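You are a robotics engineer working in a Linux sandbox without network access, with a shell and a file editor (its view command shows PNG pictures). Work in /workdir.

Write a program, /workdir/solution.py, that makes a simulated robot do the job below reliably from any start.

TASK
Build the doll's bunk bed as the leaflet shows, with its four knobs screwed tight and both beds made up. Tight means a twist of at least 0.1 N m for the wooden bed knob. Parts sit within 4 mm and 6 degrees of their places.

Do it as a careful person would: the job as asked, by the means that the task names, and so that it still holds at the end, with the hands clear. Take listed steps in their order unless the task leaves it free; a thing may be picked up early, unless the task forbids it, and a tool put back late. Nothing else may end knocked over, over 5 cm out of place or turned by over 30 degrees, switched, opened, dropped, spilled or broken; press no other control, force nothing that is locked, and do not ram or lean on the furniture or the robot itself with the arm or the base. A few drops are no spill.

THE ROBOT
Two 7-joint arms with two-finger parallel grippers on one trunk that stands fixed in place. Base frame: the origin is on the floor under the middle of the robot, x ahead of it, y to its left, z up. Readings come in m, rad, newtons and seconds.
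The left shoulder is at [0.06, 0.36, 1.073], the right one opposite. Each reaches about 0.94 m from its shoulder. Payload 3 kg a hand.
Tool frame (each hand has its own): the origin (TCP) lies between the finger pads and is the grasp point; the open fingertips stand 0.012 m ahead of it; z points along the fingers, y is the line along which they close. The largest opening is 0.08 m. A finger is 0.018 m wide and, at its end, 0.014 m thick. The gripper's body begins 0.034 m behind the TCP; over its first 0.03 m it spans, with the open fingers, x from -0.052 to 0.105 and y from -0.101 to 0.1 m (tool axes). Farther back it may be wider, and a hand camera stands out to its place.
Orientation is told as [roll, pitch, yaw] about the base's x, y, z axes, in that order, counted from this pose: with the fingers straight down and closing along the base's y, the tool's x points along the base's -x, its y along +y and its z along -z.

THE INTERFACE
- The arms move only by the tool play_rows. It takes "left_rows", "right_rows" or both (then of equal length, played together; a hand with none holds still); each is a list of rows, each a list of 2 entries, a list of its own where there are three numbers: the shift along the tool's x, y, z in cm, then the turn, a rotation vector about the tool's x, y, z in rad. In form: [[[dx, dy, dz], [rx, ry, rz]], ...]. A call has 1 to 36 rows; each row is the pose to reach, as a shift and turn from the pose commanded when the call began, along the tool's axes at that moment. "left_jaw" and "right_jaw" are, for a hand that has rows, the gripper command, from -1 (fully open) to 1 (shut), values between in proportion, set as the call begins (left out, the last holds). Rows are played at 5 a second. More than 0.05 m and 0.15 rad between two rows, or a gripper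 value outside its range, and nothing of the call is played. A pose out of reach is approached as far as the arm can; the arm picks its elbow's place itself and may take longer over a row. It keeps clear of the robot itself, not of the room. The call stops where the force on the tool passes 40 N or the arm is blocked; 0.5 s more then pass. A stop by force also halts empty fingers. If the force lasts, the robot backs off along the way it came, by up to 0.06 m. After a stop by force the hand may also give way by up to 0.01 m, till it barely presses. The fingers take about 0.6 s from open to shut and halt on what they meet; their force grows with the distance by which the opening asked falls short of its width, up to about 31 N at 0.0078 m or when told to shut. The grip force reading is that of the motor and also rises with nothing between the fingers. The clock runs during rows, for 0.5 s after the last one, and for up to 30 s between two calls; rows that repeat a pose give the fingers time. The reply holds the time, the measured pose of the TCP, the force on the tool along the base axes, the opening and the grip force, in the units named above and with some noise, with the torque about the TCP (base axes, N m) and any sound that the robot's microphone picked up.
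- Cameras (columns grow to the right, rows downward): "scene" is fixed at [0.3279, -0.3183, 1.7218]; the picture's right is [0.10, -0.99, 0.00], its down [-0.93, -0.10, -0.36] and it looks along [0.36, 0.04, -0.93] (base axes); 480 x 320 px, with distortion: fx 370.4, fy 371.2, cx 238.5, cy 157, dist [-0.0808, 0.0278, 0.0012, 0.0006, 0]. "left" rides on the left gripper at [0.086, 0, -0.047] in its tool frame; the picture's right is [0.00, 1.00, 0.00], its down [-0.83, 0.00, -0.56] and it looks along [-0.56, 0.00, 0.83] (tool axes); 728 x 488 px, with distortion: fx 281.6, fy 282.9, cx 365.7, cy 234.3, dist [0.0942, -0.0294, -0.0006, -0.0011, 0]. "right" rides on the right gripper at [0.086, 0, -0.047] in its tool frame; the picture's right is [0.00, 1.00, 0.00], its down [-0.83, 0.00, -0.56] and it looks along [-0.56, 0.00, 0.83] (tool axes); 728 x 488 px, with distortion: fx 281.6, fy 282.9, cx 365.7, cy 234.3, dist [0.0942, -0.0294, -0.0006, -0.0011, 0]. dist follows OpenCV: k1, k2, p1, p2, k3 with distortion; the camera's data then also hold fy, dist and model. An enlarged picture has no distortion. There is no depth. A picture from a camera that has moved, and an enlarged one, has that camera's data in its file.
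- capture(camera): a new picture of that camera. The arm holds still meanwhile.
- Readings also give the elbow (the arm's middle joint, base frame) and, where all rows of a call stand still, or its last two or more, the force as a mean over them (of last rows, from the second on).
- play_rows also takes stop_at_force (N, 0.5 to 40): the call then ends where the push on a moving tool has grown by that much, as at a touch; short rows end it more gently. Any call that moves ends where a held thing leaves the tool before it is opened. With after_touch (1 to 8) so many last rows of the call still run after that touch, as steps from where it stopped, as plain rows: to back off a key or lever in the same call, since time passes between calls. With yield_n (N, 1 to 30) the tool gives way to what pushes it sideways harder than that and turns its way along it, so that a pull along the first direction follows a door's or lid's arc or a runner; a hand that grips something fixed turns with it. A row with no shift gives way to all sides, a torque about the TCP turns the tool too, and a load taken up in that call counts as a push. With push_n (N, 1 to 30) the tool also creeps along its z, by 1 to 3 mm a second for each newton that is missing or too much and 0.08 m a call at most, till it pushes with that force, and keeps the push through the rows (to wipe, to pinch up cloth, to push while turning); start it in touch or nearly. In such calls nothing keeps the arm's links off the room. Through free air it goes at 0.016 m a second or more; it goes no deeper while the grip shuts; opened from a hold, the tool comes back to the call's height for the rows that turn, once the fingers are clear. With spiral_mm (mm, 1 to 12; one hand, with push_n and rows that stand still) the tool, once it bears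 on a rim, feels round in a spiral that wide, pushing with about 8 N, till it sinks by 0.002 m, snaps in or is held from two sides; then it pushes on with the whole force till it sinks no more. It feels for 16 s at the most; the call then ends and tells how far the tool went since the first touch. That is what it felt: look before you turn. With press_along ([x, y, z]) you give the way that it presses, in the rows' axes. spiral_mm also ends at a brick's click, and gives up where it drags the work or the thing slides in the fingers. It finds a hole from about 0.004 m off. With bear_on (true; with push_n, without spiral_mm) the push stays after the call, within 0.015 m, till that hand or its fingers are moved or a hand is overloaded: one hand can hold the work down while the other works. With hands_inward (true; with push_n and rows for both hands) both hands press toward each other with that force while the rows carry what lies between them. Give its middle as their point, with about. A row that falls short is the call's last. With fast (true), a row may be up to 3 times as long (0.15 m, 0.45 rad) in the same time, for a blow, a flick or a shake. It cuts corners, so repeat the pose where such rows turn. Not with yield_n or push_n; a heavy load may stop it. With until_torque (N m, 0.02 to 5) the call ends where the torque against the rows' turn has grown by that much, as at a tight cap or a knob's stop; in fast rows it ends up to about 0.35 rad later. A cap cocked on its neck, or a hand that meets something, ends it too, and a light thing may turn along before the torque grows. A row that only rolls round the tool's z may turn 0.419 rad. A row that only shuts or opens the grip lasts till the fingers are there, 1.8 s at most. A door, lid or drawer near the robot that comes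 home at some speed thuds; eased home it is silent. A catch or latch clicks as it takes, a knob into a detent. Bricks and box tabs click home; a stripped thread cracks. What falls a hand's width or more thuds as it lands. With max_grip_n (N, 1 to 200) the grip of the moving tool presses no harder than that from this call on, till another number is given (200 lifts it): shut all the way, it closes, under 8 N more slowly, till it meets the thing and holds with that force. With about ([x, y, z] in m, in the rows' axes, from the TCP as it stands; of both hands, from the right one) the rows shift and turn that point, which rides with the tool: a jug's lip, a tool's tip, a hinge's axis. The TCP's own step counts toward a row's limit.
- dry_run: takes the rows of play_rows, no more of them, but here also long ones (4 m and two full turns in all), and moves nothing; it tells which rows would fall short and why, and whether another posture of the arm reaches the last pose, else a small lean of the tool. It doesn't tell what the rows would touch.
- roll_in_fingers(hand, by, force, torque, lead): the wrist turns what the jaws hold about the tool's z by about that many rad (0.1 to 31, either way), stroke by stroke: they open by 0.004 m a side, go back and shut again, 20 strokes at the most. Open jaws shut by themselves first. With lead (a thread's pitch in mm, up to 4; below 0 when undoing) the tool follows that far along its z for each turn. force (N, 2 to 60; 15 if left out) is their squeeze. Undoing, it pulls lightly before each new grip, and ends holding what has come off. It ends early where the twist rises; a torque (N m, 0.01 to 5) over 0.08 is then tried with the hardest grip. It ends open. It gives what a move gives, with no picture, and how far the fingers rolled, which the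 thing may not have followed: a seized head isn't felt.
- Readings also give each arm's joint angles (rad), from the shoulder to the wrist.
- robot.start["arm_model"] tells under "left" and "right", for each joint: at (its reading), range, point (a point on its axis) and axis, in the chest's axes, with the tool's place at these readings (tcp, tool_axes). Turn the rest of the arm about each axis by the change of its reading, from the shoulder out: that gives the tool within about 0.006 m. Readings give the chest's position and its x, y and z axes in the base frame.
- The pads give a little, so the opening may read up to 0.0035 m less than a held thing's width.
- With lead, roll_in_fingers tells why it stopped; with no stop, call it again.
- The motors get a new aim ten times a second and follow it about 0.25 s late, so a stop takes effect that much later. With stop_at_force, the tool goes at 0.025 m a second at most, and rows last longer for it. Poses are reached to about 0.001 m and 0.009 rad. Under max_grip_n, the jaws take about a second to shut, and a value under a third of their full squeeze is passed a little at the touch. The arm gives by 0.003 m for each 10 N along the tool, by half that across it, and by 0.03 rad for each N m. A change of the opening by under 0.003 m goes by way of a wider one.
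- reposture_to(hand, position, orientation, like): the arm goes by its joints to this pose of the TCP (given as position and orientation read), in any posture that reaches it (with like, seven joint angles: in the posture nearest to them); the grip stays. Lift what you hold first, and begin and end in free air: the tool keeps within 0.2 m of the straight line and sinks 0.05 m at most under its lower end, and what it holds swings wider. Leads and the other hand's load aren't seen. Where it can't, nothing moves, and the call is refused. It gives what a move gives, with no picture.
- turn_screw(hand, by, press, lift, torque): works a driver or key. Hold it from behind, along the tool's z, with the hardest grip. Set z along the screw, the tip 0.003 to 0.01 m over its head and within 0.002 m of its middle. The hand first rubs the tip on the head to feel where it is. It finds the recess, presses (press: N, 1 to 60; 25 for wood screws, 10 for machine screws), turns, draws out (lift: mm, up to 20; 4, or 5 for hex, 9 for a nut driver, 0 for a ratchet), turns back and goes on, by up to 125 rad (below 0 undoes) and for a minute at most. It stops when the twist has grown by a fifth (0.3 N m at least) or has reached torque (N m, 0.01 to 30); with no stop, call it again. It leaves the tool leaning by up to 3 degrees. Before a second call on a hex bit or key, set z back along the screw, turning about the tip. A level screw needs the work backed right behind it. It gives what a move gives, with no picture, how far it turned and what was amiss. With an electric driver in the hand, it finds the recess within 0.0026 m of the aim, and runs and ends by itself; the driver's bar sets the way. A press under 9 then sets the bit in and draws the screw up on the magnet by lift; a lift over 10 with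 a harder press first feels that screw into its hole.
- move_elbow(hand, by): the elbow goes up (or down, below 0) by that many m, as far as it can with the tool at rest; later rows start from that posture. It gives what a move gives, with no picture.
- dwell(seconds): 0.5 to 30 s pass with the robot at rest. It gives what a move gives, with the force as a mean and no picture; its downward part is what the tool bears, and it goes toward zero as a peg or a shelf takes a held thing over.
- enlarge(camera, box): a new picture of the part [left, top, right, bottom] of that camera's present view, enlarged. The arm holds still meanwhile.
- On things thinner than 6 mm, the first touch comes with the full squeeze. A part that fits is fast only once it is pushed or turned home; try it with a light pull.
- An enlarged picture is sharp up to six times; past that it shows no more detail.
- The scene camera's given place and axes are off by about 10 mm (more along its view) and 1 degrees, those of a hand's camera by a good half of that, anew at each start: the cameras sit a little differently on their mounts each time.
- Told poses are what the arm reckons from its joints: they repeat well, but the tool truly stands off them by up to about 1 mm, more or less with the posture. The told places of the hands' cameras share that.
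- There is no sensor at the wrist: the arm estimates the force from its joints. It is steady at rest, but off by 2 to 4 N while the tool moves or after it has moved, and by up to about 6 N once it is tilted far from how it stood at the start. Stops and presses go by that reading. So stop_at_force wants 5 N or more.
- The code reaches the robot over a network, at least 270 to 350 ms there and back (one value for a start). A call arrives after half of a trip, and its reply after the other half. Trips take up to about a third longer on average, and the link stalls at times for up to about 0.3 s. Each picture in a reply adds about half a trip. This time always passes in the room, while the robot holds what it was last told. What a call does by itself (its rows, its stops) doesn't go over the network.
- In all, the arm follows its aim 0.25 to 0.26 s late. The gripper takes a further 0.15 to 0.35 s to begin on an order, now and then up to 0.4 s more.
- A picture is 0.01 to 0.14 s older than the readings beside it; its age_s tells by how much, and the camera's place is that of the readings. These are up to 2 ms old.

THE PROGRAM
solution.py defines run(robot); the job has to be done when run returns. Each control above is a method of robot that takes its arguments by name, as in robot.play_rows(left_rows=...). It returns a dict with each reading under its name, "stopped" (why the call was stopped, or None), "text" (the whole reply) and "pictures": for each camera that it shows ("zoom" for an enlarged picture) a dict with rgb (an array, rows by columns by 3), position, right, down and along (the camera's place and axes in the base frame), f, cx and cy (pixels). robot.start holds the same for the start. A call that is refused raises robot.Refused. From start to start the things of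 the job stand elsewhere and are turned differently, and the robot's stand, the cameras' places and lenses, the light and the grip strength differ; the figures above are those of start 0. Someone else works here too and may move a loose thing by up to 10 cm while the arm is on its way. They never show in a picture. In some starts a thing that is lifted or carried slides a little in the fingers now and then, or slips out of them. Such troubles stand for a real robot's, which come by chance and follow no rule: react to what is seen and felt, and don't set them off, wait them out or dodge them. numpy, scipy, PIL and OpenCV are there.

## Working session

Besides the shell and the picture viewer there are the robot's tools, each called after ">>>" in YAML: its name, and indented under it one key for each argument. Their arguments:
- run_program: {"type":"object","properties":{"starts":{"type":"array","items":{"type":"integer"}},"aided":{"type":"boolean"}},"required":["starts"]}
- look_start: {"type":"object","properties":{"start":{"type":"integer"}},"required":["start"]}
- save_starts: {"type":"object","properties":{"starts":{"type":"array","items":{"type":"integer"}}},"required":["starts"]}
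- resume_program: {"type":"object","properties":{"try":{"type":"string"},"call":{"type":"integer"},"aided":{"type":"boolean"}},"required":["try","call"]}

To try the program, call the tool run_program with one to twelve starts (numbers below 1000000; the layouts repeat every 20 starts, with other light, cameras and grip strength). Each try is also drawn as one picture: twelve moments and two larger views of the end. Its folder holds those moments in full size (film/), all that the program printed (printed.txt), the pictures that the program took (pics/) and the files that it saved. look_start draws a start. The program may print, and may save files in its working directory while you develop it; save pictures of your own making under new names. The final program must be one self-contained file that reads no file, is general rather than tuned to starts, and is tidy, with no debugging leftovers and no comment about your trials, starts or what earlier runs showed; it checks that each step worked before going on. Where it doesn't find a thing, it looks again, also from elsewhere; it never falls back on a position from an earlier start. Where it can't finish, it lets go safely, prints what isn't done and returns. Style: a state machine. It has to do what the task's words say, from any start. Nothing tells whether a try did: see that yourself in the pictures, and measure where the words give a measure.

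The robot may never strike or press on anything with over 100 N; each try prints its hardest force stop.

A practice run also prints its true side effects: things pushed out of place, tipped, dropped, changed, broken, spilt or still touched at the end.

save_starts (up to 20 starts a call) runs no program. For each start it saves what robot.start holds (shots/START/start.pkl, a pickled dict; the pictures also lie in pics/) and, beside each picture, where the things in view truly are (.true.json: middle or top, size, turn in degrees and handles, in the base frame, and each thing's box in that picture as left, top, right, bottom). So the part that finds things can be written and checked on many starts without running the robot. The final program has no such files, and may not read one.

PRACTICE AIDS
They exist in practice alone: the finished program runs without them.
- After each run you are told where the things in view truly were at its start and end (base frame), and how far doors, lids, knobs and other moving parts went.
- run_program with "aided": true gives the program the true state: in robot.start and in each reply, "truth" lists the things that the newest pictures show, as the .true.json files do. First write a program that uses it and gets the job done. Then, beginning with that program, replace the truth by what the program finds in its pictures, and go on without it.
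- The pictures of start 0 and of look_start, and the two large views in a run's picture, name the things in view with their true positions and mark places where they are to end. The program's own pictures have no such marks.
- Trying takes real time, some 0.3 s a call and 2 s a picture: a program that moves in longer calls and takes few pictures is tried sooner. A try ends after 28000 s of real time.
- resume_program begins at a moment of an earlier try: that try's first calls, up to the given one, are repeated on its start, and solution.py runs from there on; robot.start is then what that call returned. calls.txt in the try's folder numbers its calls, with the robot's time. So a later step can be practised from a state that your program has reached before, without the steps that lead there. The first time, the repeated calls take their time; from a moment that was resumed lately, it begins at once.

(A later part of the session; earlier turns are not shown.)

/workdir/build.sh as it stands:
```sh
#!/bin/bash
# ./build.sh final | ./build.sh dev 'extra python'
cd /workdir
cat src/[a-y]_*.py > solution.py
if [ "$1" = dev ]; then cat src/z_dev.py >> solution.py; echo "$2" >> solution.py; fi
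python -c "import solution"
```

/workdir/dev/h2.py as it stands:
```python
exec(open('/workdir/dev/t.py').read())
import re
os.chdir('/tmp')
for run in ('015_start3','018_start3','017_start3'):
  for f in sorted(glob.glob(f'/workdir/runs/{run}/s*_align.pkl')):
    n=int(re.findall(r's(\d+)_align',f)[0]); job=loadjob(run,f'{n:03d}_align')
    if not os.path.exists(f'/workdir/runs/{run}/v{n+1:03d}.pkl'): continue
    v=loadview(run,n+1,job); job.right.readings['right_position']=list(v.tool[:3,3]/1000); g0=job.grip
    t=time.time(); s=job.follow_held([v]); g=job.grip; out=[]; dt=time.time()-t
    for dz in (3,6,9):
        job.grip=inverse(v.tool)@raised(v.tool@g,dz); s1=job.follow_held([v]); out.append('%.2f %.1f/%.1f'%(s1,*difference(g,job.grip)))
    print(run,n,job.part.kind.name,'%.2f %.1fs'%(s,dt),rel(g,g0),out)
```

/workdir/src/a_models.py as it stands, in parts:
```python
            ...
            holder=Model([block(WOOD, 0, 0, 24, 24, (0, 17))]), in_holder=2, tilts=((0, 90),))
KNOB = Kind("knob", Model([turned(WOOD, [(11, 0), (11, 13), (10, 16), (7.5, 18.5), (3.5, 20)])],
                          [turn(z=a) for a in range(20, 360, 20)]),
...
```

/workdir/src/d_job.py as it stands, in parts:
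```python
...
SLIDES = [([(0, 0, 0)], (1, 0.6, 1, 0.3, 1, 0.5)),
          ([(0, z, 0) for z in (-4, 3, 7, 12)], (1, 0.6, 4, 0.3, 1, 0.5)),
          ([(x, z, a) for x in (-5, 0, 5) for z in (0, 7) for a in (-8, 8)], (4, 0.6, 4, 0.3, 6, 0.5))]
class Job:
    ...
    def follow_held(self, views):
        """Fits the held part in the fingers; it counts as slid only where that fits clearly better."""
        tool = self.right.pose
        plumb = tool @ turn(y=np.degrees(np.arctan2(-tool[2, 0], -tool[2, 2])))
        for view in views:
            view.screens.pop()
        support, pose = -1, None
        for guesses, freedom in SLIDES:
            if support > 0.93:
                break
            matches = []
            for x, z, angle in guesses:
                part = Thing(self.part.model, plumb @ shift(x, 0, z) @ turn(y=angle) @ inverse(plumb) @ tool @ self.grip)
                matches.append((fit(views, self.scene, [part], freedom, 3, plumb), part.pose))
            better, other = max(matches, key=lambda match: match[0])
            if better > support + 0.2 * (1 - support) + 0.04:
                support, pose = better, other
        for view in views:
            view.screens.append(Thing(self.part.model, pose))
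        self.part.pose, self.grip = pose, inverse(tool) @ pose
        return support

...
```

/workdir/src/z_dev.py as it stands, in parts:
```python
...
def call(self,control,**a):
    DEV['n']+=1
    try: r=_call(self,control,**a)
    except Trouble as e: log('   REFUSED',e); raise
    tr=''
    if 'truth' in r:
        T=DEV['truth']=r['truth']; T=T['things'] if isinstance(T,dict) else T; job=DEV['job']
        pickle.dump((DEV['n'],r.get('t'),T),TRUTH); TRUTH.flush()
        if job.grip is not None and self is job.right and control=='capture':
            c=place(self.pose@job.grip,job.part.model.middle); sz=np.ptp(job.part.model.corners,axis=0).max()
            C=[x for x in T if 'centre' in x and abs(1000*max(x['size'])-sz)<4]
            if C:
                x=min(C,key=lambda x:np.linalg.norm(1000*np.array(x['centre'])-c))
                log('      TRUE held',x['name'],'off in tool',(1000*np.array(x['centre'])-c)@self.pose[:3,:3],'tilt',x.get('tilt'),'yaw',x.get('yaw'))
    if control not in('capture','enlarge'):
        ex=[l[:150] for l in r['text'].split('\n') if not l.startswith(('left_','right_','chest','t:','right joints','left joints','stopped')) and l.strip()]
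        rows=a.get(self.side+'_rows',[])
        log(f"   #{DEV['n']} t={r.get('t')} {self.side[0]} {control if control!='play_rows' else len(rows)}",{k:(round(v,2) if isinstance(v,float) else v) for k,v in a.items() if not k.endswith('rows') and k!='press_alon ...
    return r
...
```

View /workdir/pics/m1.png

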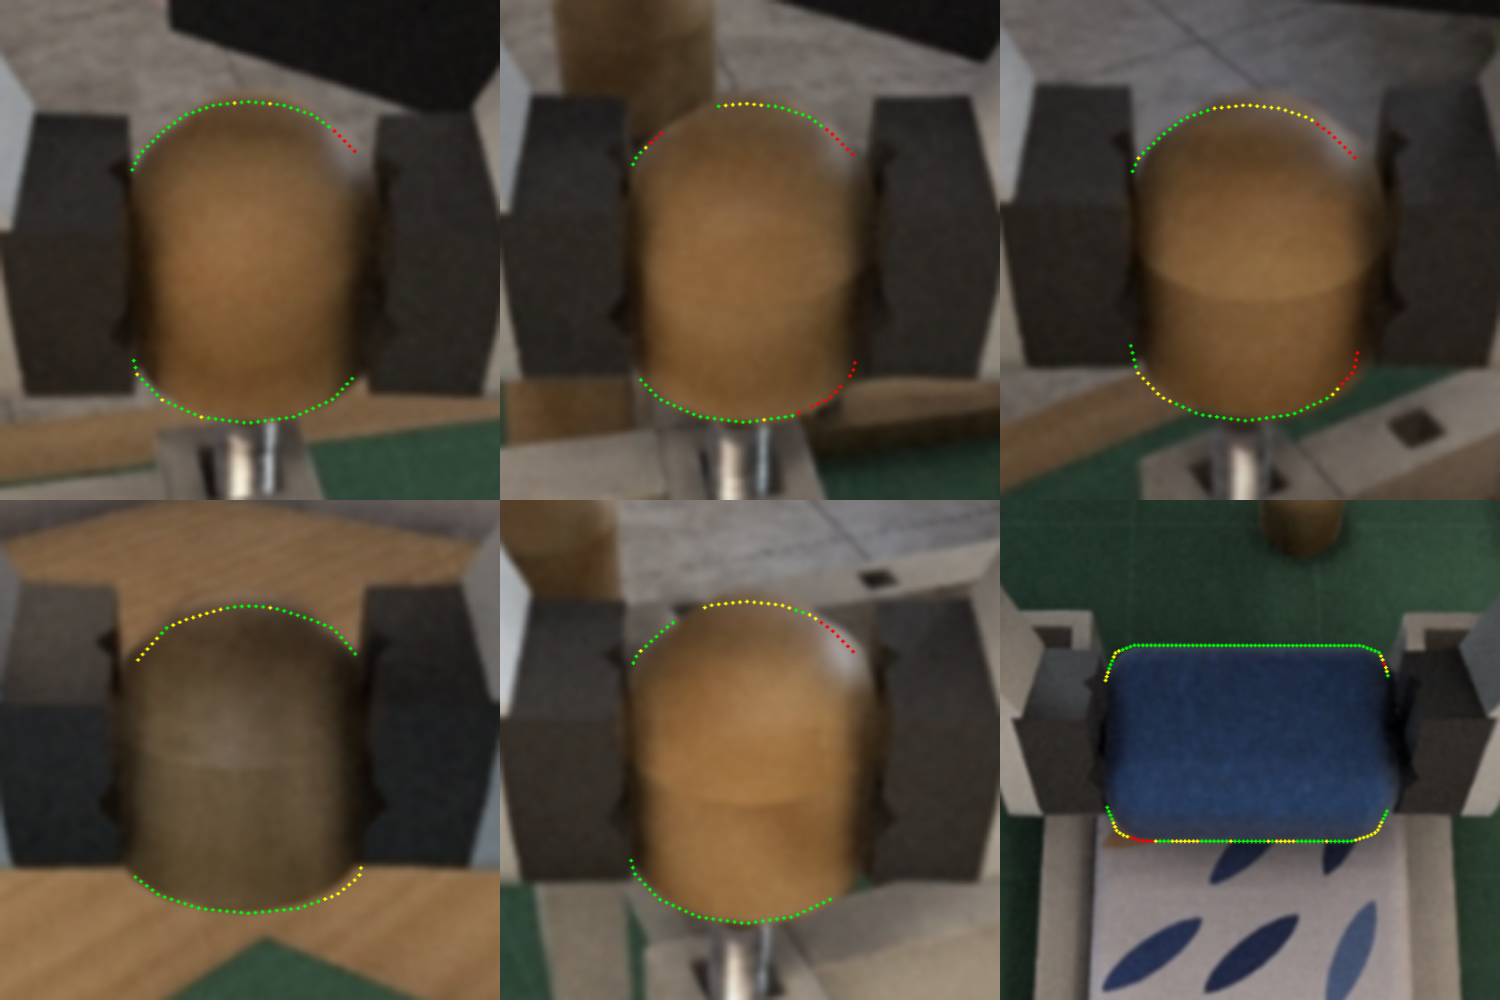

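```bash
cd /workdir && python - <<'E'
p='src/a_models.py'; s=open(p).read()
s=s.replace("[(11, 0), (11, 13), (10, 16), (7.5, 18.5), (3.5, 20)]","[(11.1, 0), (11.2, 13), (10.4, 16), (8, 18.8), (4, 20.4)]")
open(p,'w').write(s)
p='src/d_job.py'; s=open(p).read()
s=s.replace("        for guesses, freedom in SLIDES:\n","        for guesses, freedom in SLIDES if self.part.model.radius > 30 else SLIDES[:2]:\n")
open(p,'w').write(s)
E
python dev/h2.py | grep knob; python dev/p1.py | head -16 | tail -9
./build.sh dev 'STOP=lambda job,name: job.tries>=4 or job.right.readings["t"]>1500' && python -m pyflakes solution.py 2>/dev/null | head
```

```text
015_start3 126 knob 0.87 0.1s [-0.39  0.2   0.46  0.01  0.04 -0.  ] ['0.86 0.5/0.0', '0.86 0.4/0.0', '0.86 0.3/0.0']
015_start3 148 knob 0.69 0.2s [ 0.01  0.07 -0.07 -0.    0.   -0.  ] ['0.69 0.3/0.0', '0.71 0.6/0.1', '0.69 0.3/0.0']
015_start3 170 knob 0.76 0.1s [-0.18  0.35 -0.01  0.01 -0.01  0.  ] ['0.65 1.9/0.0', '0.75 0.4/0.0', '0.75 0.6/0.0']
015_start3 191 knob 0.91 0.1s [ 0.31  0.01  0.62  0.    0.03 -0.  ] ['0.91 0.2/0.0', '0.92 0.3/0.0', '0.92 0.3/0.0']
015_start3 199 knob 0.94 0.0s [ 0.3   0.03  0.27  0.    0.04 -0.  ] ['0.94 0.2/0.0', '0.94 0.2/0.0', '0.93 0.2/0.0']
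017_start3 191 knob 0.95 0.0s [ 0.34  0.36  0.14  0.03 -0.04 -0.  ] ['0.95 0.2/0.0', '0.95 0.1/0.0', '0.95 0.2/0.0']
017_start3 205 knob 0.78 0.1s [ 0.24 -0.06 -0.02  0.02 -0.01  0.  ] ['0.80 0.3/0.0', '0.81 0.3/0.0', '0.81 0.3/0.0']
knob [-220.   45.   14.] yaw 180 lean 0 wr 55 -> [-89.  -8. 152.] yaw 260 lean 0 wr 149 1.6
knob [-280.   45.   14.] yaw 180 lean 0 wr 49 -> [-89.  68. 152.] yaw 260 lean 0 wr 147 1.2
knob [-340.   45.   14.] yaw 180 lean 0 wr 43 -> [ 89.  -8. 152.] yaw 240 lean 0 wr 144 1.1
knob [-160.   45.   14.] yaw -30 lean 18 wr -149 -> [218.  44.  14.] yaw 110 lean 18 wr 19 11.3
knob [218.  44.  14.] yaw 230 lean 0 wr 139 -> [ 89.  68. 152.] yaw 250 lean 0 wr 150 0.1
mattress [ 225. -110.   23.] yaw 180 lean 0 wr 98 -> [ -0.  30. 143.] yaw 180 lean 0 wr 75 0.1
purple pillow [ 352. -110.   15.] yaw 90 lean 0 wr 14 -> [-58.  30. 157.] yaw 90 lean 0 wr -19 0.1
ladder [-325.  -94.  143.] yaw 90 lean 0 wr -46 -> [ 38. -19. 143.] yaw 90 lean 0 wr -9 0.1
guard rail [-175.  -80.   39.] yaw 180 lean 0 wr 63 -> [-24.  -5. 158.] yaw 180 lean 0 wr 75 0.1
```

>>> run_program:
  starts: [26,27,28,29,30,31,32,33,34,35,38,39]
  aided: true

```text
start 26: the program ran to its end; ended at 647 s after 266 calls; force stops 0; side effects: db knob1 is still touched; picture: runs/019_start26/film.png
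truly, at the start (base frame, m): upper bunk frame middle [0.898, -0.34, 0.737], turned -45.0 degrees; bed post middle [0.488, 0.099, 0.788], turned -45.0 degrees; bed post middle [0.53, 0.056, 0.788], turned -45.0 degrees; bed post middle [0.573, 0.014, 0.788], turned -45.0 degrees; bed post middle [0.615, -0.028, 0.788], turned -45.0 degrees; doll mattress middle [0.795, -0.393, 0.74], turned -45.0 degrees; blue doll pillow middle [0.885, -0.482, 0.737], turned -45.0 degrees; doll mattress middle [0.728, -0.46, 0.74], turned -45.0 degrees; purple doll pillow middle [0.818, -0.55, 0.737], turned -45.0 degrees; guard rail middle [0.467, -0.156, 0.749], turned -45.0 degrees; bunk ladder middle [0.368, -0.064, 0.798], turned -45.0 degrees; wooden bed knob middle [0.438, 0.049, 0.739], turned -45.0 degrees; wooden bed knob middle [0.481, 0.007, 0.739], turned -45.0 degrees; wooden bed knob middle [0.523, -0.035, 0.739], turned -45.0 degrees; wooden bed knob middle [0.566, -0.078, 0.739], turned -45.0 degrees; lower bunk frame middle [0.668, -0.202, 0.749], turned -45.0 degrees
truly, at the end (base frame, m): upper bunk frame middle [0.673, -0.197, 0.852], turned -49.0 degrees; bed post middle [0.586, -0.155, 0.811], turned -49.0 degrees; bed post middle [0.703, -0.289, 0.811], turned -54.0 degrees; bed post middle [0.643, -0.105, 0.811], turned -49.0 degrees; bed post middle [0.76, -0.239, 0.811], turned -53.0 degrees; doll mattress middle [0.673, -0.197, 0.761], turned -48.0 degrees; blue doll pillow middle [0.638, -0.156, 0.78], turned -48.0 degrees; doll mattress middle [0.728, -0.46, 0.74], turned -45.0 degrees; purple doll pillow middle [0.818, -0.55, 0.737], turned -45.0 degrees; guard rail middle [0.467, -0.156, 0.749], turned -45.0 degrees; bunk ladder middle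 [0.368, -0.064, 0.798], turned -45.0 degrees; wooden bed knob middle [0.703, -0.289, 0.87], turned 94.0 degrees; wooden bed knob middle [0.643, -0.105, 0.872], turned -15.0 degrees; wooden bed knob middle [0.586, -0.155, 0.872], turned -19.0 degrees; wooden bed knob middle [0.76, -0.239, 0.872], turned 47.0 degrees; lower bunk frame middle [0.673, -0.197, 0.749], turned -49.0 degrees
tighten_knobs: play_rows was refused: row 4 steps farther than a row can; nothing moved
tighten_knobs: play_rows was refused: row 4 steps farther than a row can; nothing moved
recover: the left hand did not arrive: it fell short
recover: the left hand did not arrive: it fell short
t 646.6 calls 266 cpu 61

start 27: the program ran to its end; ended at 755 s after 326 calls; force stops 0; side effects: db upper is still touched; db knob1 is still touched; picture: runs/019_start27/film.png
truly, at the start (base frame, m): upper bunk frame middle [0.898, -0.34, 0.737], turned -45.0 degrees; bed post middle [0.488, 0.099, 0.788], turned -45.0 degrees; bed post middle [0.53, 0.056, 0.788], turned -45.0 degrees; bed post middle [0.573, 0.014, 0.788], turned -45.0 degrees; bed post middle [0.615, -0.028, 0.788], turned -45.0 degrees; doll mattress middle [0.795, -0.393, 0.74], turned -45.0 degrees; blue doll pillow middle [0.885, -0.482, 0.737], turned -45.0 degrees; doll mattress middle [0.728, -0.46, 0.74], turned -45.0 degrees; purple doll pillow middle [0.818, -0.55, 0.737], turned -45.0 degrees; guard rail middle [0.467, -0.156, 0.749], turned -45.0 degrees; bunk ladder middle [0.368, -0.064, 0.798], turned -45.0 degrees; wooden bed knob middle [0.438, 0.049, 0.739], turned -45.0 degrees; wooden bed knob middle [0.481, 0.007, 0.739], turned -45.0 degrees; wooden bed knob middle [0.523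, -0.035, 0.739], turned -45.0 degrees; wooden bed knob middle [0.566, -0.078, 0.739], turned -45.0 degrees; lower bunk frame middle [0.668, -0.202, 0.749], turned -45.0 degrees
truly, at the end (base frame, m): upper bunk frame middle [0.669, -0.197, 0.852], turned -54.0 degrees; bed post middle [0.586, -0.147, 0.811], turned -54.0 degrees; bed post middle [0.69, -0.291, 0.811], turned -59.0 degrees; bed post middle [0.647, -0.103, 0.811], turned -54.0 degrees; bed post middle [0.752, -0.246, 0.811], turned -58.0 degrees; doll mattress middle [0.669, -0.197, 0.761], turned -54.0 degrees; blue doll pillow middle [0.637, -0.153, 0.78], turned -54.0 degrees; doll mattress middle [0.728, -0.46, 0.74], turned -45.0 degrees; purple doll pillow middle [0.818, -0.55, 0.737], turned -45.0 degrees; guard rail middle [0.467, -0.156, 0.749], turned -45.0 degrees; bunk ladder middle [0.368, -0.064, 0.798], turned -45.0 degrees; wooden bed knob middle [0.69, -0.291, 0.87], turned -88.0 degrees; wooden bed knob middle [0.648, -0.103, 0.872], turned -16.0 degrees; wooden bed knob middle [0.586, -0.148, 0.872], turned -34.0 degrees; wooden bed knob middle [0.752, -0.246, 0.872], turned 60.0 degrees; lower bunk frame middle [0.669, -0.197, 0.749], turned -54.0 degrees
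carry: the post slipped out of the fingers
tighten_knobs: play_rows was refused: row 4 steps farther than a row can; nothing moved
tighten_knobs: play_rows was refused: row 4 steps farther than a row can; nothing moved
tighten_knobs: play_rows was refused: row 4 steps farther than a row can; nothing moved
tighten_knobs: play_rows was refused: row 4 steps farther than a row can; nothing moved
t 754.6 calls 326 cpu 63

start 28: the program ran to its end; ended at 747 s after 312 calls; force stops 0; side effects: db upper is still touched; db knob1 is still touched; picture: runs/019_start28/film.png
truly, at the start (base frame, m): upper bunk frame middle [0.898, -0.339, 0.737], turned -45.0 degrees; bed post middle [0.488, 0.099, 0.788], turned -45.0 degrees; bed post middle [0.53, 0.057, 0.788], turned -45.0 degrees; bed post middle [0.573, 0.014, 0.788], turned -45.0 degrees; bed post middle [0.615, -0.028, 0.788], turned -45.0 degrees; doll mattress middle [0.795, -0.392, 0.74], turned -45.0 degrees; blue doll pillow middle [0.885, -0.482, 0.737], turned -45.0 degrees; doll mattress middle [0.728, -0.46, 0.74], turned -45.0 degrees; purple doll pillow middle [0.818, -0.549, 0.737], turned -45.0 degrees; guard rail middle [0.467, -0.156, 0.749], turned -45.0 degrees; bunk ladder middle [0.368, -0.064, 0.798], turned -45.0 degrees; wooden bed knob middle [0.438, 0.049, 0.739], turned -45.0 degrees; wooden bed knob middle [0.481, 0.007, 0.739], turned -45.0 degrees; wooden bed knob middle [0.523, -0.035, 0.739], turned -45.0 degrees; wooden bed knob middle [0.566, -0.078, 0.739], turned -45.0 degrees; doll bunk leaflet middle [0.857, -0.03, 0.853], turned -46.0 degrees
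truly, at the end (base frame, m): upper bunk frame middle [0.667, -0.201, 0.852], turned -52.0 degrees; bed post middle [0.691, -0.294, 0.811], turned -58.0 degrees; bed post middle [0.642, -0.106, 0.811], turned -52.0 degrees; bed post middle [0.751, -0.247, 0.811], turned -55.0 degrees; doll mattress middle [0.666, -0.2, 0.761], turned -51.0 degrees; blue doll pillow middle [0.631, -0.158, 0.78], turned -52.0 degrees; doll mattress middle [0.728, -0.46, 0.74], turned -45.0 degrees; purple doll pillow middle [0.818, -0.55, 0.737], turned -45.0 degrees; bunk ladder middle [0.368, -0.064, 0.798], turned -45.0 degrees; wooden bed knob middle [0.691, -0.294, 0.87], turned -128.0 degrees; wooden bed knob middle [0.582, -0.153, 0.872], turned -30.0 degrees; wooden bed knob middle [0.751, -0.247, 0.872], turned -10.0 degrees; lower bunk frame middle [0.666, -0.2, 0.749], turned -52.0 degrees; green project board middle [0.647, -0.223, 0.738], turned -45.0 degrees; doll bunk leaflet middle [0.857, -0.03, 0.853], turned -46.0 degrees
tighten_knobs: play_rows was refused: row 4 steps farther than a row can; nothing moved
tighten_knobs: play_rows was refused: row 4 steps farther than a row can; nothing moved
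tighten_knobs: play_rows was refused: row 4 steps farther than a row can; nothing moved
tighten_knobs: play_rows was refused: row 4 steps farther than a row can; nothing moved
t 746.4 calls 312 cpu 62

start 29: the program ran to its end; ended at 638 s after 261 calls; force stops 0; side effects: db knob1 is still touched; picture: runs/019_start29/film.png
truly, at the start (base frame, m): upper bunk frame middle [0.898, -0.339, 0.737], turned -45.0 degrees; bed post middle [0.488, 0.099, 0.788], turned -45.0 degrees; bed post middle [0.53, 0.057, 0.788], turned -45.0 degrees; bed post middle [0.573, 0.014, 0.788], turned -45.0 degrees; bed post middle [0.615, -0.028, 0.788], turned -45.0 degrees; doll mattress middle [0.795, -0.392, 0.74], turned -45.0 degrees; blue doll pillow middle [0.885, -0.482, 0.737], turned -45.0 degrees; doll mattress middle [0.728, -0.46, 0.74], turned -45.0 degrees; purple doll pillow middle [0.818, -0.549, 0.737], turned -45.0 degrees; guard rail middle [0.467, -0.156, 0.749], turned -45.0 degrees; bunk ladder middle [0.368, -0.064, 0.798], turned -45.0 degrees; wooden bed knob middle [0.438, 0.049, 0.739], turned -45.0 degrees; wooden bed knob middle [0.481, 0.007, 0.739], turned -45.0 degrees; wooden bed knob middle [0.523, -0.035, 0.739], turned -45.0 degrees; wooden bed knob middle [0.566, -0.078, 0.739], turned -45.0 degrees; lower bunk frame middle [0.668, -0.202, 0.749], turned -45.0 degrees
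truly, at the end (base frame, m): upper bunk frame middle [0.672, -0.202, 0.852], turned -47.0 degrees; bed post middle [0.583, -0.161, 0.811], turned -48.0 degrees; bed post middle [0.703, -0.293, 0.811], turned -53.0 degrees; bed post middle [0.64, -0.11, 0.811], turned -50.0 degrees; bed post middle [0.759, -0.242, 0.811], turned -52.0 degrees; doll mattress middle [0.67, -0.202, 0.761], turned -48.0 degrees; blue doll pillow middle [0.634, -0.16, 0.78], turned -48.0 degrees; doll mattress middle [0.728, -0.46, 0.74], turned -45.0 degrees; purple doll pillow middle [0.818, -0.549, 0.737], turned -45.0 degrees; guard rail middle [0.467, -0.156, 0.749], turned -45.0 degrees; bunk ladder middle [0.368, -0.064, 0.798], turned -45.0 degrees; wooden bed knob middle [0.703, -0.293, 0.87], turned 90.0 degrees; wooden bed knob middle [0.64, -0.11, 0.872], turned -13.0 degrees; wooden bed knob middle [0.583, -0.161, 0.872], turned -14.0 degrees; wooden bed knob middle [0.759, -0.242, 0.872], turned 48.0 degrees; lower bunk frame middle [0.671, -0.201, 0.749], turned -48.0 degrees
tighten_knobs: play_rows was refused: row 4 steps farther than a row can; nothing moved
tighten_knobs: play_rows was refused: row 4 steps farther than a row can; nothing moved
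recover: the left hand did not arrive: it fell short
recover: the left hand did not arrive: it fell short
t 638.3 calls 261 cpu 54

start 30: the program ran to its end; ended at 641 s after 264 calls; force stops 0; side effects: db knob1 is still touched; picture: runs/019_start30/film.png
truly, at the start (base frame, m): upper bunk frame middle [0.898, -0.34, 0.737], turned -45.0 degrees; bed post middle [0.488, 0.099, 0.788], turned -45.0 degrees; bed post middle [0.53, 0.056, 0.788], turned -45.0 degrees; bed post middle [0.573, 0.014, 0.788], turned -45.0 degrees; bed post middle [0.615, -0.028, 0.788], turned -45.0 degrees; doll mattress middle [0.795, -0.393, 0.74], turned -45.0 degrees; blue doll pillow middle [0.885, -0.482, 0.737], turned -45.0 degrees; doll mattress middle [0.728, -0.46, 0.74], turned -45.0 degrees; purple doll pillow middle [0.818, -0.55, 0.737], turned -45.0 degrees; guard rail middle [0.467, -0.156, 0.749], turned -45.0 degrees; bunk ladder middle [0.368, -0.064, 0.798], turned -45.0 degrees; wooden bed knob middle [0.438, 0.049, 0.739], turned -45.0 degrees; wooden bed knob middle [0.481, 0.007, 0.739], turned -45.0 degrees; wooden bed knob middle [0.523, -0.035, 0.739], turned -45.0 degrees; wooden bed knob middle [0.566, -0.078, 0.739], turned -45.0 degrees; lower bunk frame middle [0.668, -0.202, 0.749], turned -45.0 degrees
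truly, at the end (base frame, m): upper bunk frame middle [0.671, -0.2, 0.852], turned -48.0 degrees; bed post middle [0.583, -0.162, 0.811], turned -48.0 degrees; bed post middle [0.704, -0.292, 0.811], turned -52.0 degrees; bed post middle [0.638, -0.11, 0.811], turned -48.0 degrees; bed post middle [0.76, -0.24, 0.811], turned -51.0 degrees; doll mattress middle [0.671, -0.201, 0.761], turned -46.0 degrees; blue doll pillow middle [0.632, -0.158, 0.78], turned -47.0 degrees; doll mattress middle [0.728, -0.46, 0.74], turned -45.0 degrees; purple doll pillow middle [0.818, -0.55, 0.737], turned -45.0 degrees; guard rail middle [0.467, -0.156, 0.749], turned -45.0 degrees; bunk ladder middle [0.368, -0.064, 0.798], turned -45.0 degrees; wooden bed knob middle [0.704, -0.292, 0.87], turned 93.0 degrees; wooden bed knob middle [0.638, -0.109, 0.872], turned -12.0 degrees; wooden bed knob middle [0.583, -0.162, 0.872], turned -17.0 degrees; wooden bed knob middle [0.76, -0.24, 0.872], turned 89.0 degrees; lower bunk frame middle [0.671, -0.201, 0.749], turned -47.0 degrees
tighten_knobs: play_rows was refused: row 4 steps farther than a row can; nothing moved
tighten_knobs: play_rows was refused: row 4 steps farther than a row can; nothing moved
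recover: the left hand did not arrive: it fell short
recover: the left hand did not arrive: it fell short
t 641.1 calls 264 cpu 62

start 31: the program ran to its end; ended at 627 s after 261 calls; force stops 1, the hardest at 40 N; side effects: db knob1 is still touched; picture: runs/019_start31/film.png
truly, at the start (base frame, m): upper bunk frame middle [0.898, -0.34, 0.737], turned -45.0 degrees; bed post middle [0.488, 0.099, 0.788], turned -45.0 degrees; bed post middle [0.53, 0.056, 0.788], turned -45.0 degrees; bed post middle [0.573, 0.014, 0.788], turned -45.0 degrees; bed post middle [0.615, -0.028, 0.788], turned -45.0 degrees; doll mattress middle [0.795, -0.393, 0.74], turned -45.0 degrees; blue doll pillow middle [0.885, -0.482, 0.737], turned -45.0 degrees; doll mattress middle [0.728, -0.46, 0.74], turned -45.0 degrees; purple doll pillow middle [0.818, -0.55, 0.737], turned -45.0 degrees; guard rail middle [0.467, -0.156, 0.749], turned -45.0 degrees; bunk ladder middle [0.368, -0.064, 0.798], turned -45.0 degrees; wooden bed knob middle [0.438, 0.049, 0.739], turned -45.0 degrees; wooden bed knob middle [0.481, 0.007, 0.739], turned -45.0 degrees; wooden bed knob middle [0.523, -0.035, 0.739], turned -45.0 degrees; wooden bed knob middle [0.566, -0.078, 0.739], turned -45.0 degrees; doll bunk leaflet middle [0.879, -0.04, 0.853], turned -44.0 degrees
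truly, at the end (base frame, m): upper bunk frame middle [0.669, -0.2, 0.852], turned -47.0 degrees; bed post middle [0.703, -0.291, 0.811], turned -52.0 degrees; bed post middle [0.637, -0.109, 0.811], turned -49.0 degrees; bed post middle [0.758, -0.239, 0.811], turned -50.0 degrees; doll mattress middle [0.668, -0.201, 0.761], turned -47.0 degrees; blue doll pillow middle [0.632, -0.159, 0.78], turned -46.0 degrees; doll mattress middle [0.728, -0.46, 0.74], turned -45.0 degrees; purple doll pillow middle [0.818, -0.55, 0.737], turned -45.0 degrees; wooden bed knob middle [0.703, -0.29, 0.871], turned 96.0 degrees; wooden bed knob middle [0.758, -0.239, 0.872], turned 56.0 degrees; lower bunk frame middle [0.67, -0.2, 0.749], turned -47.0 degrees; green project board middle [0.647, -0.223, 0.738], turned -45.0 degrees; doll bunk leaflet middle [0.879, -0.04, 0.853], turned -44.0 degrees
tighten_knobs: play_rows was refused: row 4 steps farther than a row can; nothing moved
tighten_knobs: play_rows was refused: row 4 steps farther than a row can; nothing moved
recover: the left hand did not arrive: it fell short
recover: the left hand did not arrive: it fell short
t 626.7 calls 261 cpu 58

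start 32: the program ran to its end; ended at 649 s after 265 calls; force stops 0; side effects: db knob1 is still touched; picture: runs/019_start32/film.png
truly, at the start (base frame, m): upper bunk frame middle [0.898, -0.34, 0.737], turned -45.0 degrees; bed post middle [0.488, 0.099, 0.788], turned -45.0 degrees; bed post middle [0.53, 0.056, 0.788], turned -45.0 degrees; bed post middle [0.573, 0.014, 0.788], turned -45.0 degrees; bed post middle [0.615, -0.028, 0.788], turned -45.0 degrees; doll mattress middle [0.795, -0.393, 0.74], turned -45.0 degrees; blue doll pillow middle [0.885, -0.482, 0.737], turned -45.0 degrees; doll mattress middle [0.728, -0.46, 0.74], turned -45.0 degrees; purple doll pillow middle [0.818, -0.55, 0.737], turned -45.0 degrees; guard rail middle [0.467, -0.156, 0.749], turned -45.0 degrees; bunk ladder middle [0.368, -0.064, 0.798], turned -45.0 degrees; wooden bed knob middle [0.438, 0.049, 0.739], turned -45.0 degrees; wooden bed knob middle [0.481, 0.007, 0.739], turned -45.0 degrees; wooden bed knob middle [0.523, -0.035, 0.739], turned -45.0 degrees; wooden bed knob middle [0.566, -0.078, 0.739], turned -45.0 degrees; lower bunk frame middle [0.668, -0.202, 0.749], turned -45.0 degrees
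truly, at the end (base frame, m): upper bunk frame middle [0.669, -0.198, 0.852], turned -49.0 degrees; bed post middle [0.583, -0.156, 0.811], turned -50.0 degrees; bed post middle [0.7, -0.29, 0.811], turned -54.0 degrees; bed post middle [0.64, -0.106, 0.811], turned -49.0 degrees; bed post middle [0.757, -0.241, 0.811], turned -53.0 degrees; doll mattress middle [0.67, -0.199, 0.761], turned -48.0 degrees; blue doll pillow middle [0.631, -0.158, 0.78], turned -49.0 degrees; doll mattress middle [0.728, -0.46, 0.74], turned -45.0 degrees; purple doll pillow middle [0.818, -0.55, 0.737], turned -45.0 degrees; guard rail middle [0.467, -0.156, 0.749], turned -45.0 degrees; bunk ladder middle [0.368, -0.064, 0.798], turned -45.0 degrees; wooden bed knob middle [0.7, -0.29, 0.871], turned 96.0 degrees; wooden bed knob middle [0.64, -0.106, 0.872], turned -15.0 degrees; wooden bed knob middle [0.583, -0.156, 0.872], turned -19.0 degrees; wooden bed knob middle [0.757, -0.241, 0.872], turned 45.0 degrees; lower bunk frame middle [0.67, -0.198, 0.749], turned -49.0 degrees
tighten_knobs: play_rows was refused: row 4 steps farther than a row can; nothing moved
tighten_knobs: play_rows was refused: row 4 steps farther than a row can; nothing moved
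recover: the left hand did not arrive: it fell short
recover: the left hand did not arrive: it fell short
t 648.9 calls 265 cpu 57

start 33: the program ran to its end; ended at 660 s after 283 calls; force stops 0; side effects: db knob1 is still touched; picture: runs/019_start33/film.png
truly, at the start (base frame, m): upper bunk frame middle [0.898, -0.339, 0.737], turned -45.0 degrees; bed post middle [0.488, 0.099, 0.788], turned -45.0 degrees; bed post middle [0.53, 0.057, 0.788], turned -45.0 degrees; bed post middle [0.573, 0.014, 0.788], turned -45.0 degrees; bed post middle [0.615, -0.028, 0.788], turned -45.0 degrees; doll mattress middle [0.795, -0.392, 0.74], turned -45.0 degrees; blue doll pillow middle [0.885, -0.482, 0.737], turned -45.0 degrees; doll mattress middle [0.728, -0.46, 0.74], turned -45.0 degrees; purple doll pillow middle [0.818, -0.549, 0.737], turned -45.0 degrees; guard rail middle [0.467, -0.156, 0.749], turned -45.0 degrees; bunk ladder middle [0.368, -0.064, 0.798], turned -45.0 degrees; wooden bed knob middle [0.438, 0.049, 0.739], turned -45.0 degrees; wooden bed knob middle [0.481, 0.007, 0.739], turned -45.0 degrees; wooden bed knob middle [0.523, -0.035, 0.739], turned -45.0 degrees; wooden bed knob middle [0.566, -0.078, 0.739], turned -45.0 degrees; doll bunk leaflet middle [0.872, -0.028, 0.853], turned -43.0 degrees
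truly, at the end (base frame, m): upper bunk frame middle [0.67, -0.198, 0.852], turned -49.0 degrees; bed post middle [0.584, -0.156, 0.811], turned -49.0 degrees; bed post middle [0.7, -0.29, 0.811], turned -54.0 degrees; bed post middle [0.642, -0.106, 0.811], turned -49.0 degrees; bed post middle [0.757, -0.242, 0.811], turned -54.0 degrees; doll mattress middle [0.67, -0.2, 0.761], turned -49.0 degrees; blue doll pillow middle [0.635, -0.158, 0.78], turned -49.0 degrees; doll mattress middle [0.728, -0.46, 0.74], turned -45.0 degrees; purple doll pillow middle [0.818, -0.549, 0.737], turned -45.0 degrees; guard rail middle [0.467, -0.156, 0.749], turned -45.0 degrees; wooden bed knob middle [0.7, -0.289, 0.871], turned 31.0 degrees; wooden bed knob middle [0.584, -0.156, 0.872], turned -18.0 degrees; wooden bed knob middle [0.757, -0.242, 0.872], turned 48.0 degrees; lower bunk frame middle [0.671, -0.199, 0.749], turned -50.0 degrees; green project board middle [0.647, -0.223, 0.738], turned -45.0 degrees; doll bunk leaflet middle [0.872, -0.028, 0.853], turned -43.0 degrees
seat: the mattress does not go in
carry: the right hand did not arrive: stopped in row 2 (right hand): the held thing left the tool; the commanded pose is now the measured one
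recover: the upper frame slipped out of the fingers
approach: the upper frame is not where it was
tighten_knobs: play_rows was refused: row 4 steps farther than a row can; nothing moved
recover: the left hand did not arrive: it fell short
recover: the left hand did not arrive: it fell short
recover: the left hand did not arrive: it fell short
t 660.0 calls 283 cpu 69

start 34: the program ran to its end; ended at 633 s after 262 calls; force stops 0; side effects: db knob1 is still touched; picture: runs/019_start34/film.png
truly, at the start (base frame, m): upper bunk frame middle [0.898, -0.34, 0.737], turned -45.0 degrees; bed post middle [0.488, 0.099, 0.788], turned -45.0 degrees; bed post middle [0.53, 0.056, 0.788], turned -45.0 degrees; bed post middle [0.573, 0.014, 0.788], turned -45.0 degrees; bed post middle [0.615, -0.028, 0.788], turned -45.0 degrees; doll mattress middle [0.795, -0.393, 0.74], turned -45.0 degrees; blue doll pillow middle [0.885, -0.482, 0.737], turned -45.0 degrees; doll mattress middle [0.728, -0.46, 0.74], turned -45.0 degrees; purple doll pillow middle [0.818, -0.55, 0.737], turned -45.0 degrees; guard rail middle [0.467, -0.156, 0.749], turned -45.0 degrees; bunk ladder middle [0.368, -0.064, 0.798], turned -45.0 degrees; wooden bed knob middle [0.438, 0.049, 0.739], turned -45.0 degrees; wooden bed knob middle [0.481, 0.007, 0.739], turned -45.0 degrees; wooden bed knob middle [0.523, -0.035, 0.739], turned -45.0 degrees; wooden bed knob middle [0.566, -0.078, 0.739], turned -45.0 degrees; doll bunk leaflet middle [0.857, -0.037, 0.853], turned -44.0 degrees
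truly, at the end (base frame, m): upper bunk frame middle [0.672, -0.199, 0.852], turned -47.0 degrees; bed post middle [0.583, -0.161, 0.811], turned -47.0 degrees; bed post middle [0.706, -0.29, 0.811], turned -52.0 degrees; bed post middle [0.638, -0.109, 0.811], turned -49.0 degrees; bed post middle [0.76, -0.238, 0.811], turned -50.0 degrees; doll mattress middle [0.67, -0.2, 0.761], turned -46.0 degrees; blue doll pillow middle [0.632, -0.159, 0.78], turned -46.0 degrees; doll mattress middle [0.728, -0.46, 0.74], turned -45.0 degrees; purple doll pillow middle [0.818, -0.55, 0.737], turned -45.0 degrees; guard rail middle [0.467, -0.156, 0.749], turned -45.0 degrees; bunk ladder middle [0.368, -0.064, 0.798], turned -45.0 degrees; wooden bed knob middle [0.706, -0.29, 0.871], turned 97.0 degrees; wooden bed knob middle [0.583, -0.161, 0.872], turned -13.0 degrees; wooden bed knob middle [0.76, -0.238, 0.872], turned 46.0 degrees; lower bunk frame middle [0.671, -0.199, 0.749], turned -46.0 degrees; green project board middle [0.647, -0.223, 0.738], turned -45.0 degrees
tighten_knobs: play_rows was refused: row 4 steps farther than a row can; nothing moved
tighten_knobs: play_rows was refused: row 4 steps farther than a row can; nothing moved
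recover: the left hand did not arrive: it fell short
recover: the left hand did not arrive: it fell short
t 632.8 calls 262 cpu 55

start 35: the program ran to its end; ended at 135 s after 60 calls; force stops 0; side effects: db lower is still touched; db lower mattress is still touched; picture: runs/019_start35/film.png
truly, at the start (base frame, m): upper bunk frame middle [0.898, -0.339, 0.737], turned -45.0 degrees; bed post middle [0.488, 0.099, 0.788], turned -45.0 degrees; bed post middle [0.53, 0.057, 0.788], turned -45.0 degrees; bed post middle [0.573, 0.014, 0.788], turned -45.0 degrees; bed post middle [0.615, -0.028, 0.788], turned -45.0 degrees; doll mattress middle [0.795, -0.392, 0.74], turned -45.0 degrees; blue doll pillow middle [0.885, -0.482, 0.737], turned -45.0 degrees; doll mattress middle [0.728, -0.46, 0.74], turned -45.0 degrees; purple doll pillow middle [0.818, -0.549, 0.737], turned -45.0 degrees; guard rail middle [0.467, -0.156, 0.749], turned -45.0 degrees; bunk ladder middle [0.368, -0.064, 0.798], turned -45.0 degrees; wooden bed knob middle [0.438, 0.049, 0.739], turned -45.0 degrees; wooden bed knob middle [0.481, 0.007, 0.739], turned -45.0 degrees; wooden bed knob middle [0.523, -0.035, 0.739], turned -45.0 degrees; wooden bed knob middle [0.566, -0.078, 0.739], turned -45.0 degrees; doll bunk leaflet middle [0.824, -0.005, 0.853], turned -47.0 degrees
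truly, at the end (base frame, m): upper bunk frame middle [0.898, -0.339, 0.737], turned -45.0 degrees; bed post middle [0.488, 0.099, 0.788], turned -45.0 degrees; bed post middle [0.53, 0.057, 0.788], turned -45.0 degrees; bed post middle [0.573, 0.014, 0.788], turned -45.0 degrees; bed post middle [0.615, -0.028, 0.788], turned -45.0 degrees; doll mattress middle [0.668, -0.202, 0.772], turned -45.0 degrees; blue doll pillow middle [0.885, -0.482, 0.737], turned -45.0 degrees; doll mattress middle [0.728, -0.46, 0.74], turned -45.0 degrees; purple doll pillow middle [0.818, -0.549, 0.737], turned -45.0 degrees; guard rail middle [0.467, -0.156, 0.749], turned -45.0 degrees; bunk ladder middle [0.368, -0.064, 0.798], turned -45.0 degrees; wooden bed knob middle [0.438, 0.049, 0.739], turned -45.0 degrees; wooden bed knob middle [0.481, 0.007, 0.739], turned -45.0 degrees; wooden bed knob middle [0.523, -0.035, 0.739], turned -45.0 degrees; wooden bed knob middle [0.566, -0.078, 0.739], turned -45.0 degrees; lower bunk frame middle [0.669, -0.201, 0.749], turned -45.0 degrees
carry: the right hand did not arrive: stopped in row 10 (right hand): the held thing left the tool; the commanded pose is now the measured one
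recover: the mattress slipped out of the fingers
seat: the mattress does not go in
seat: the mattress does not go in
t 134.4 calls 60 cpu 33

start 38: the program ran to its end; ended at 618 s after 259 calls; force stops 0; side effects: db knob1 is still touched; picture: runs/019_start38/film.png
truly, at the start (base frame, m): upper bunk frame middle [0.898, -0.339, 0.737], turned -45.0 degrees; bed post middle [0.488, 0.099, 0.788], turned -45.0 degrees; bed post middle [0.53, 0.057, 0.788], turned -45.0 degrees; bed post middle [0.573, 0.014, 0.788], turned -45.0 degrees; bed post middle [0.615, -0.028, 0.788], turned -45.0 degrees; doll mattress middle [0.795, -0.392, 0.74], turned -45.0 degrees; blue doll pillow middle [0.885, -0.482, 0.737], turned -45.0 degrees; doll mattress middle [0.728, -0.46, 0.74], turned -45.0 degrees; purple doll pillow middle [0.818, -0.549, 0.737], turned -45.0 degrees; guard rail middle [0.467, -0.156, 0.749], turned -45.0 degrees; bunk ladder middle [0.368, -0.064, 0.798], turned -45.0 degrees; wooden bed knob middle [0.438, 0.049, 0.739], turned -45.0 degrees; wooden bed knob middle [0.481, 0.007, 0.739], turned -45.0 degrees; wooden bed knob middle [0.523, -0.035, 0.739], turned -45.0 degrees; wooden bed knob middle [0.566, -0.078, 0.739], turned -45.0 degrees; lower bunk frame middle [0.668, -0.202, 0.749], turned -45.0 degrees
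truly, at the end (base frame, m): upper bunk frame middle [0.671, -0.204, 0.852], turned -46.0 degrees; bed post middle [0.583, -0.165, 0.811], turned -50.0 degrees; bed post middle [0.705, -0.295, 0.811], turned -51.0 degrees; bed post middle [0.638, -0.113, 0.811], turned -49.0 degrees; bed post middle [0.76, -0.242, 0.811], turned -49.0 degrees; doll mattress middle [0.671, -0.203, 0.761], turned -46.0 degrees; blue doll pillow middle [0.631, -0.161, 0.78], turned -46.0 degrees; doll mattress middle [0.728, -0.46, 0.74], turned -45.0 degrees; purple doll pillow middle [0.818, -0.55, 0.737], turned -45.0 degrees; guard rail middle [0.467, -0.156, 0.749], turned -45.0 degrees; wooden bed knob middle [0.706, -0.295, 0.87], turned 94.0 degrees; wooden bed knob middle [0.637, -0.112, 0.872], turned -13.0 degrees; wooden bed knob middle [0.583, -0.165, 0.872], turned -17.0 degrees; wooden bed knob middle [0.76, -0.242, 0.872], turned 41.0 degrees; lower bunk frame middle [0.671, -0.204, 0.749], turned -46.0 degrees; green project board middle [0.647, -0.223, 0.738], turned -45.0 degrees
tighten_knobs: play_rows was refused: row 4 steps farther than a row can; nothing moved
tighten_knobs: play_rows was refused: row 4 steps farther than a row can; nothing moved
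recover: the left hand did not arrive: it fell short
recover: the left hand did not arrive: it fell short
t 617.7 calls 259 cpu 54

start 39: the program ran to its end; ended at 637 s after 265 calls; force stops 0; side effects: db knob1 is still touched; picture: runs/019_start39/film.png
truly, at the start (base frame, m): upper bunk frame middle [0.898, -0.34, 0.737], turned -45.0 degrees; bed post middle [0.488, 0.099, 0.788], turned -45.0 degrees; bed post middle [0.53, 0.056, 0.788], turned -45.0 degrees; bed post middle [0.573, 0.014, 0.788], turned -45.0 degrees; bed post middle [0.615, -0.028, 0.788], turned -45.0 degrees; doll mattress middle [0.795, -0.393, 0.74], turned -45.0 degrees; blue doll pillow middle [0.885, -0.482, 0.737], turned -45.0 degrees; doll mattress middle [0.728, -0.46, 0.74], turned -45.0 degrees; purple doll pillow middle [0.818, -0.55, 0.737], turned -45.0 degrees; guard rail middle [0.467, -0.156, 0.749], turned -45.0 degrees; bunk ladder middle [0.368, -0.064, 0.798], turned -45.0 degrees; wooden bed knob middle [0.438, 0.049, 0.739], turned -45.0 degrees; wooden bed knob middle [0.481, 0.007, 0.739], turned -45.0 degrees; wooden bed knob middle [0.523, -0.035, 0.739], turned -45.0 degrees; wooden bed knob middle [0.566, -0.078, 0.739], turned -45.0 degrees; doll bunk leaflet middle [0.817, 0.008, 0.853], turned -48.0 degrees
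truly, at the end (base frame, m): upper bunk frame middle [0.672, -0.199, 0.852], turned -47.0 degrees; bed post middle [0.584, -0.161, 0.811], turned -50.0 degrees; bed post middle [0.704, -0.292, 0.811], turned -52.0 degrees; bed post middle [0.639, -0.109, 0.811], turned -50.0 degrees; bed post middle [0.76, -0.24, 0.811], turned -52.0 degrees; doll mattress middle [0.671, -0.201, 0.761], turned -47.0 degrees; blue doll pillow middle [0.632, -0.158, 0.78], turned -47.0 degrees; doll mattress middle [0.728, -0.46, 0.74], turned -45.0 degrees; purple doll pillow middle [0.818, -0.55, 0.737], turned -45.0 degrees; guard rail middle [0.467, -0.156, 0.749], turned -45.0 degrees; bunk ladder middle [0.368, -0.064, 0.798], turned -45.0 degrees; wooden bed knob middle [0.705, -0.291, 0.871], turned 91.0 degrees; wooden bed knob middle [0.639, -0.109, 0.872], turned -16.0 degrees; wooden bed knob middle [0.584, -0.161, 0.872], turned -16.0 degrees; wooden bed knob middle [0.76, -0.24, 0.872], turned -113.0 degrees; lower bunk frame middle [0.672, -0.2, 0.749], turned -47.0 degrees
tighten_knobs: play_rows was refused: row 4 steps farther than a row can; nothing moved
tighten_knobs: play_rows was refused: row 4 steps farther than a row can; nothing moved
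recover: the left hand did not arrive: it fell short
recover: the left hand did not arrive: it fell short
t 636.4 calls 265 cpu 57
```

```bash
cd /workdir; for r in runs/019*; do echo "$r $(stat -c %y $r/log.txt | cut -c12-19) grip $(grep -h 'max_grip_n.: 200' $r/log.txt | head -1 | grep -o ' g [0-9.]*') spirals $(grep -c spiral_mm $r/log.txt) presses $(grep push_n $r/log.txt | grep -vc 'spiral\|bear')"; grep "TRUE held" $r/log.txt | sed 's/ *TRUE held//; s/off in tool//; s/  */ /g' | awk '{s=$0; gsub(/.*\[|\].*/,"",s); split(s,a," "); m=0; for(i in a) if (a[i]^2>m) m=a[i]^2; t=$(NF-2); if (m>4 || t>1) print "    " $0}'; done
```

```text
runs/019_start26 00:20:25 grip  g 35.7 spirals 0 presses 1
runs/019_start27 00:24:12 grip  g 40.2 spirals 0 presses 1
     doll mattress [-0.7 0.2 6.3] tilt 0 yaw -45.0
     bed post [-0.2 0.6 -2.2] tilt 0 yaw -45.0
     wooden bed knob [ 0.3 -0.7 -2.1] tilt 0 yaw 34.0
     wooden bed knob [-0.6 0.1 -2.2] tilt 1 yaw 65.0
runs/019_start28 00:25:12 grip  g 44.3 spirals 0 presses 0
runs/019_start29 00:19:39 grip  g 25.1 spirals 1 presses 1
     bed post [0.6 0.4 8. ] tilt 0 yaw -45.0
     bed post [0.2 0.6 2.9] tilt 0 yaw -45.0
     bed post [0.1 0.9 2.3] tilt 1 yaw -45.0
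runs/019_start30 00:18:41 grip  g 33.8 spirals 0 presses 0
     doll mattress [-2.8 0.2 1. ] tilt 1 yaw -44.0
runs/019_start31 00:20:13 grip  g 20.7 spirals 1 presses 1
     blue doll pillow [-0.9 0.3 3.1] tilt 0 yaw -45.0
     upper bunk frame [-0.9 1. 3.3] tilt 3 yaw -45.0
runs/019_start32 00:20:38 grip  g 39.8 spirals 1 presses 2
     bed post [ 2.1 0.1 -2.9] tilt 2 yaw -45.0
runs/019_start33 00:20:07 grip  g 34.1 spirals 0 presses 1
     doll mattress [-0.1 -0.7 -0.3] tilt 16 yaw -135.0
     doll mattress [ 0.2 -0.3 -1.3] tilt 16 yaw -135.0
     doll mattress [-0.7 -0.4 -0.9] tilt 16 yaw -135.0
     doll mattress [-1. -0.3 2.9] tilt 0 yaw -45.0
     wooden bed knob [-0.5 -0.2 0.2] tilt 2 yaw 20.0
     wooden bed knob [-0.6 0.6 -1.2] tilt 3 yaw 20.0
runs/019_start34 00:18:15 grip  g 20.9 spirals 0 presses 0
runs/019_start35 00:00:49 grip  spirals 0 presses 0
     doll mattress [ -1.1 -0.5 -11.9] tilt 172 yaw -46.0
     doll mattress [-1.2 -0.6 0.5] tilt 180 yaw -46.0
     doll mattress [-0.6 1.4 -0.1] tilt 156 yaw -136.0
     doll mattress [-1. 1.9 -0.5] tilt 155 yaw -136.0
     doll mattress [-1.6 0.6 -0. ] tilt 155 yaw -136.0
     doll mattress [-0.4 0.2 0.2] tilt 179 yaw -44.0
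     doll mattress [-3. -0.9 0. ] tilt 180 yaw -45.0
runs/019_start38 00:20:04 grip  g 26.4 spirals 0 presses 0
     doll mattress [-2.5 0.9 1.4] tilt 0 yaw -45.0
     upper bunk frame [-2.2 1. 0.5] tilt 0 yaw -45.0
     upper bunk frame [-1.9 1. 4.9] tilt 2 yaw -46.0
     wooden bed knob [-0.1 0.9 1.2] tilt 2 yaw 16.0
     wooden bed knob [1. 0.3 0.3] tilt 2 yaw 16.0
runs/019_start39 00:18:50 grip  g 24.2 spirals 0 presses 0
     bed post [ 1.9 0.2 -0.8] tilt 3 yaw -44.0
     upper bunk frame [-0.6 2.4 0.2] tilt 0 yaw -45.0
```

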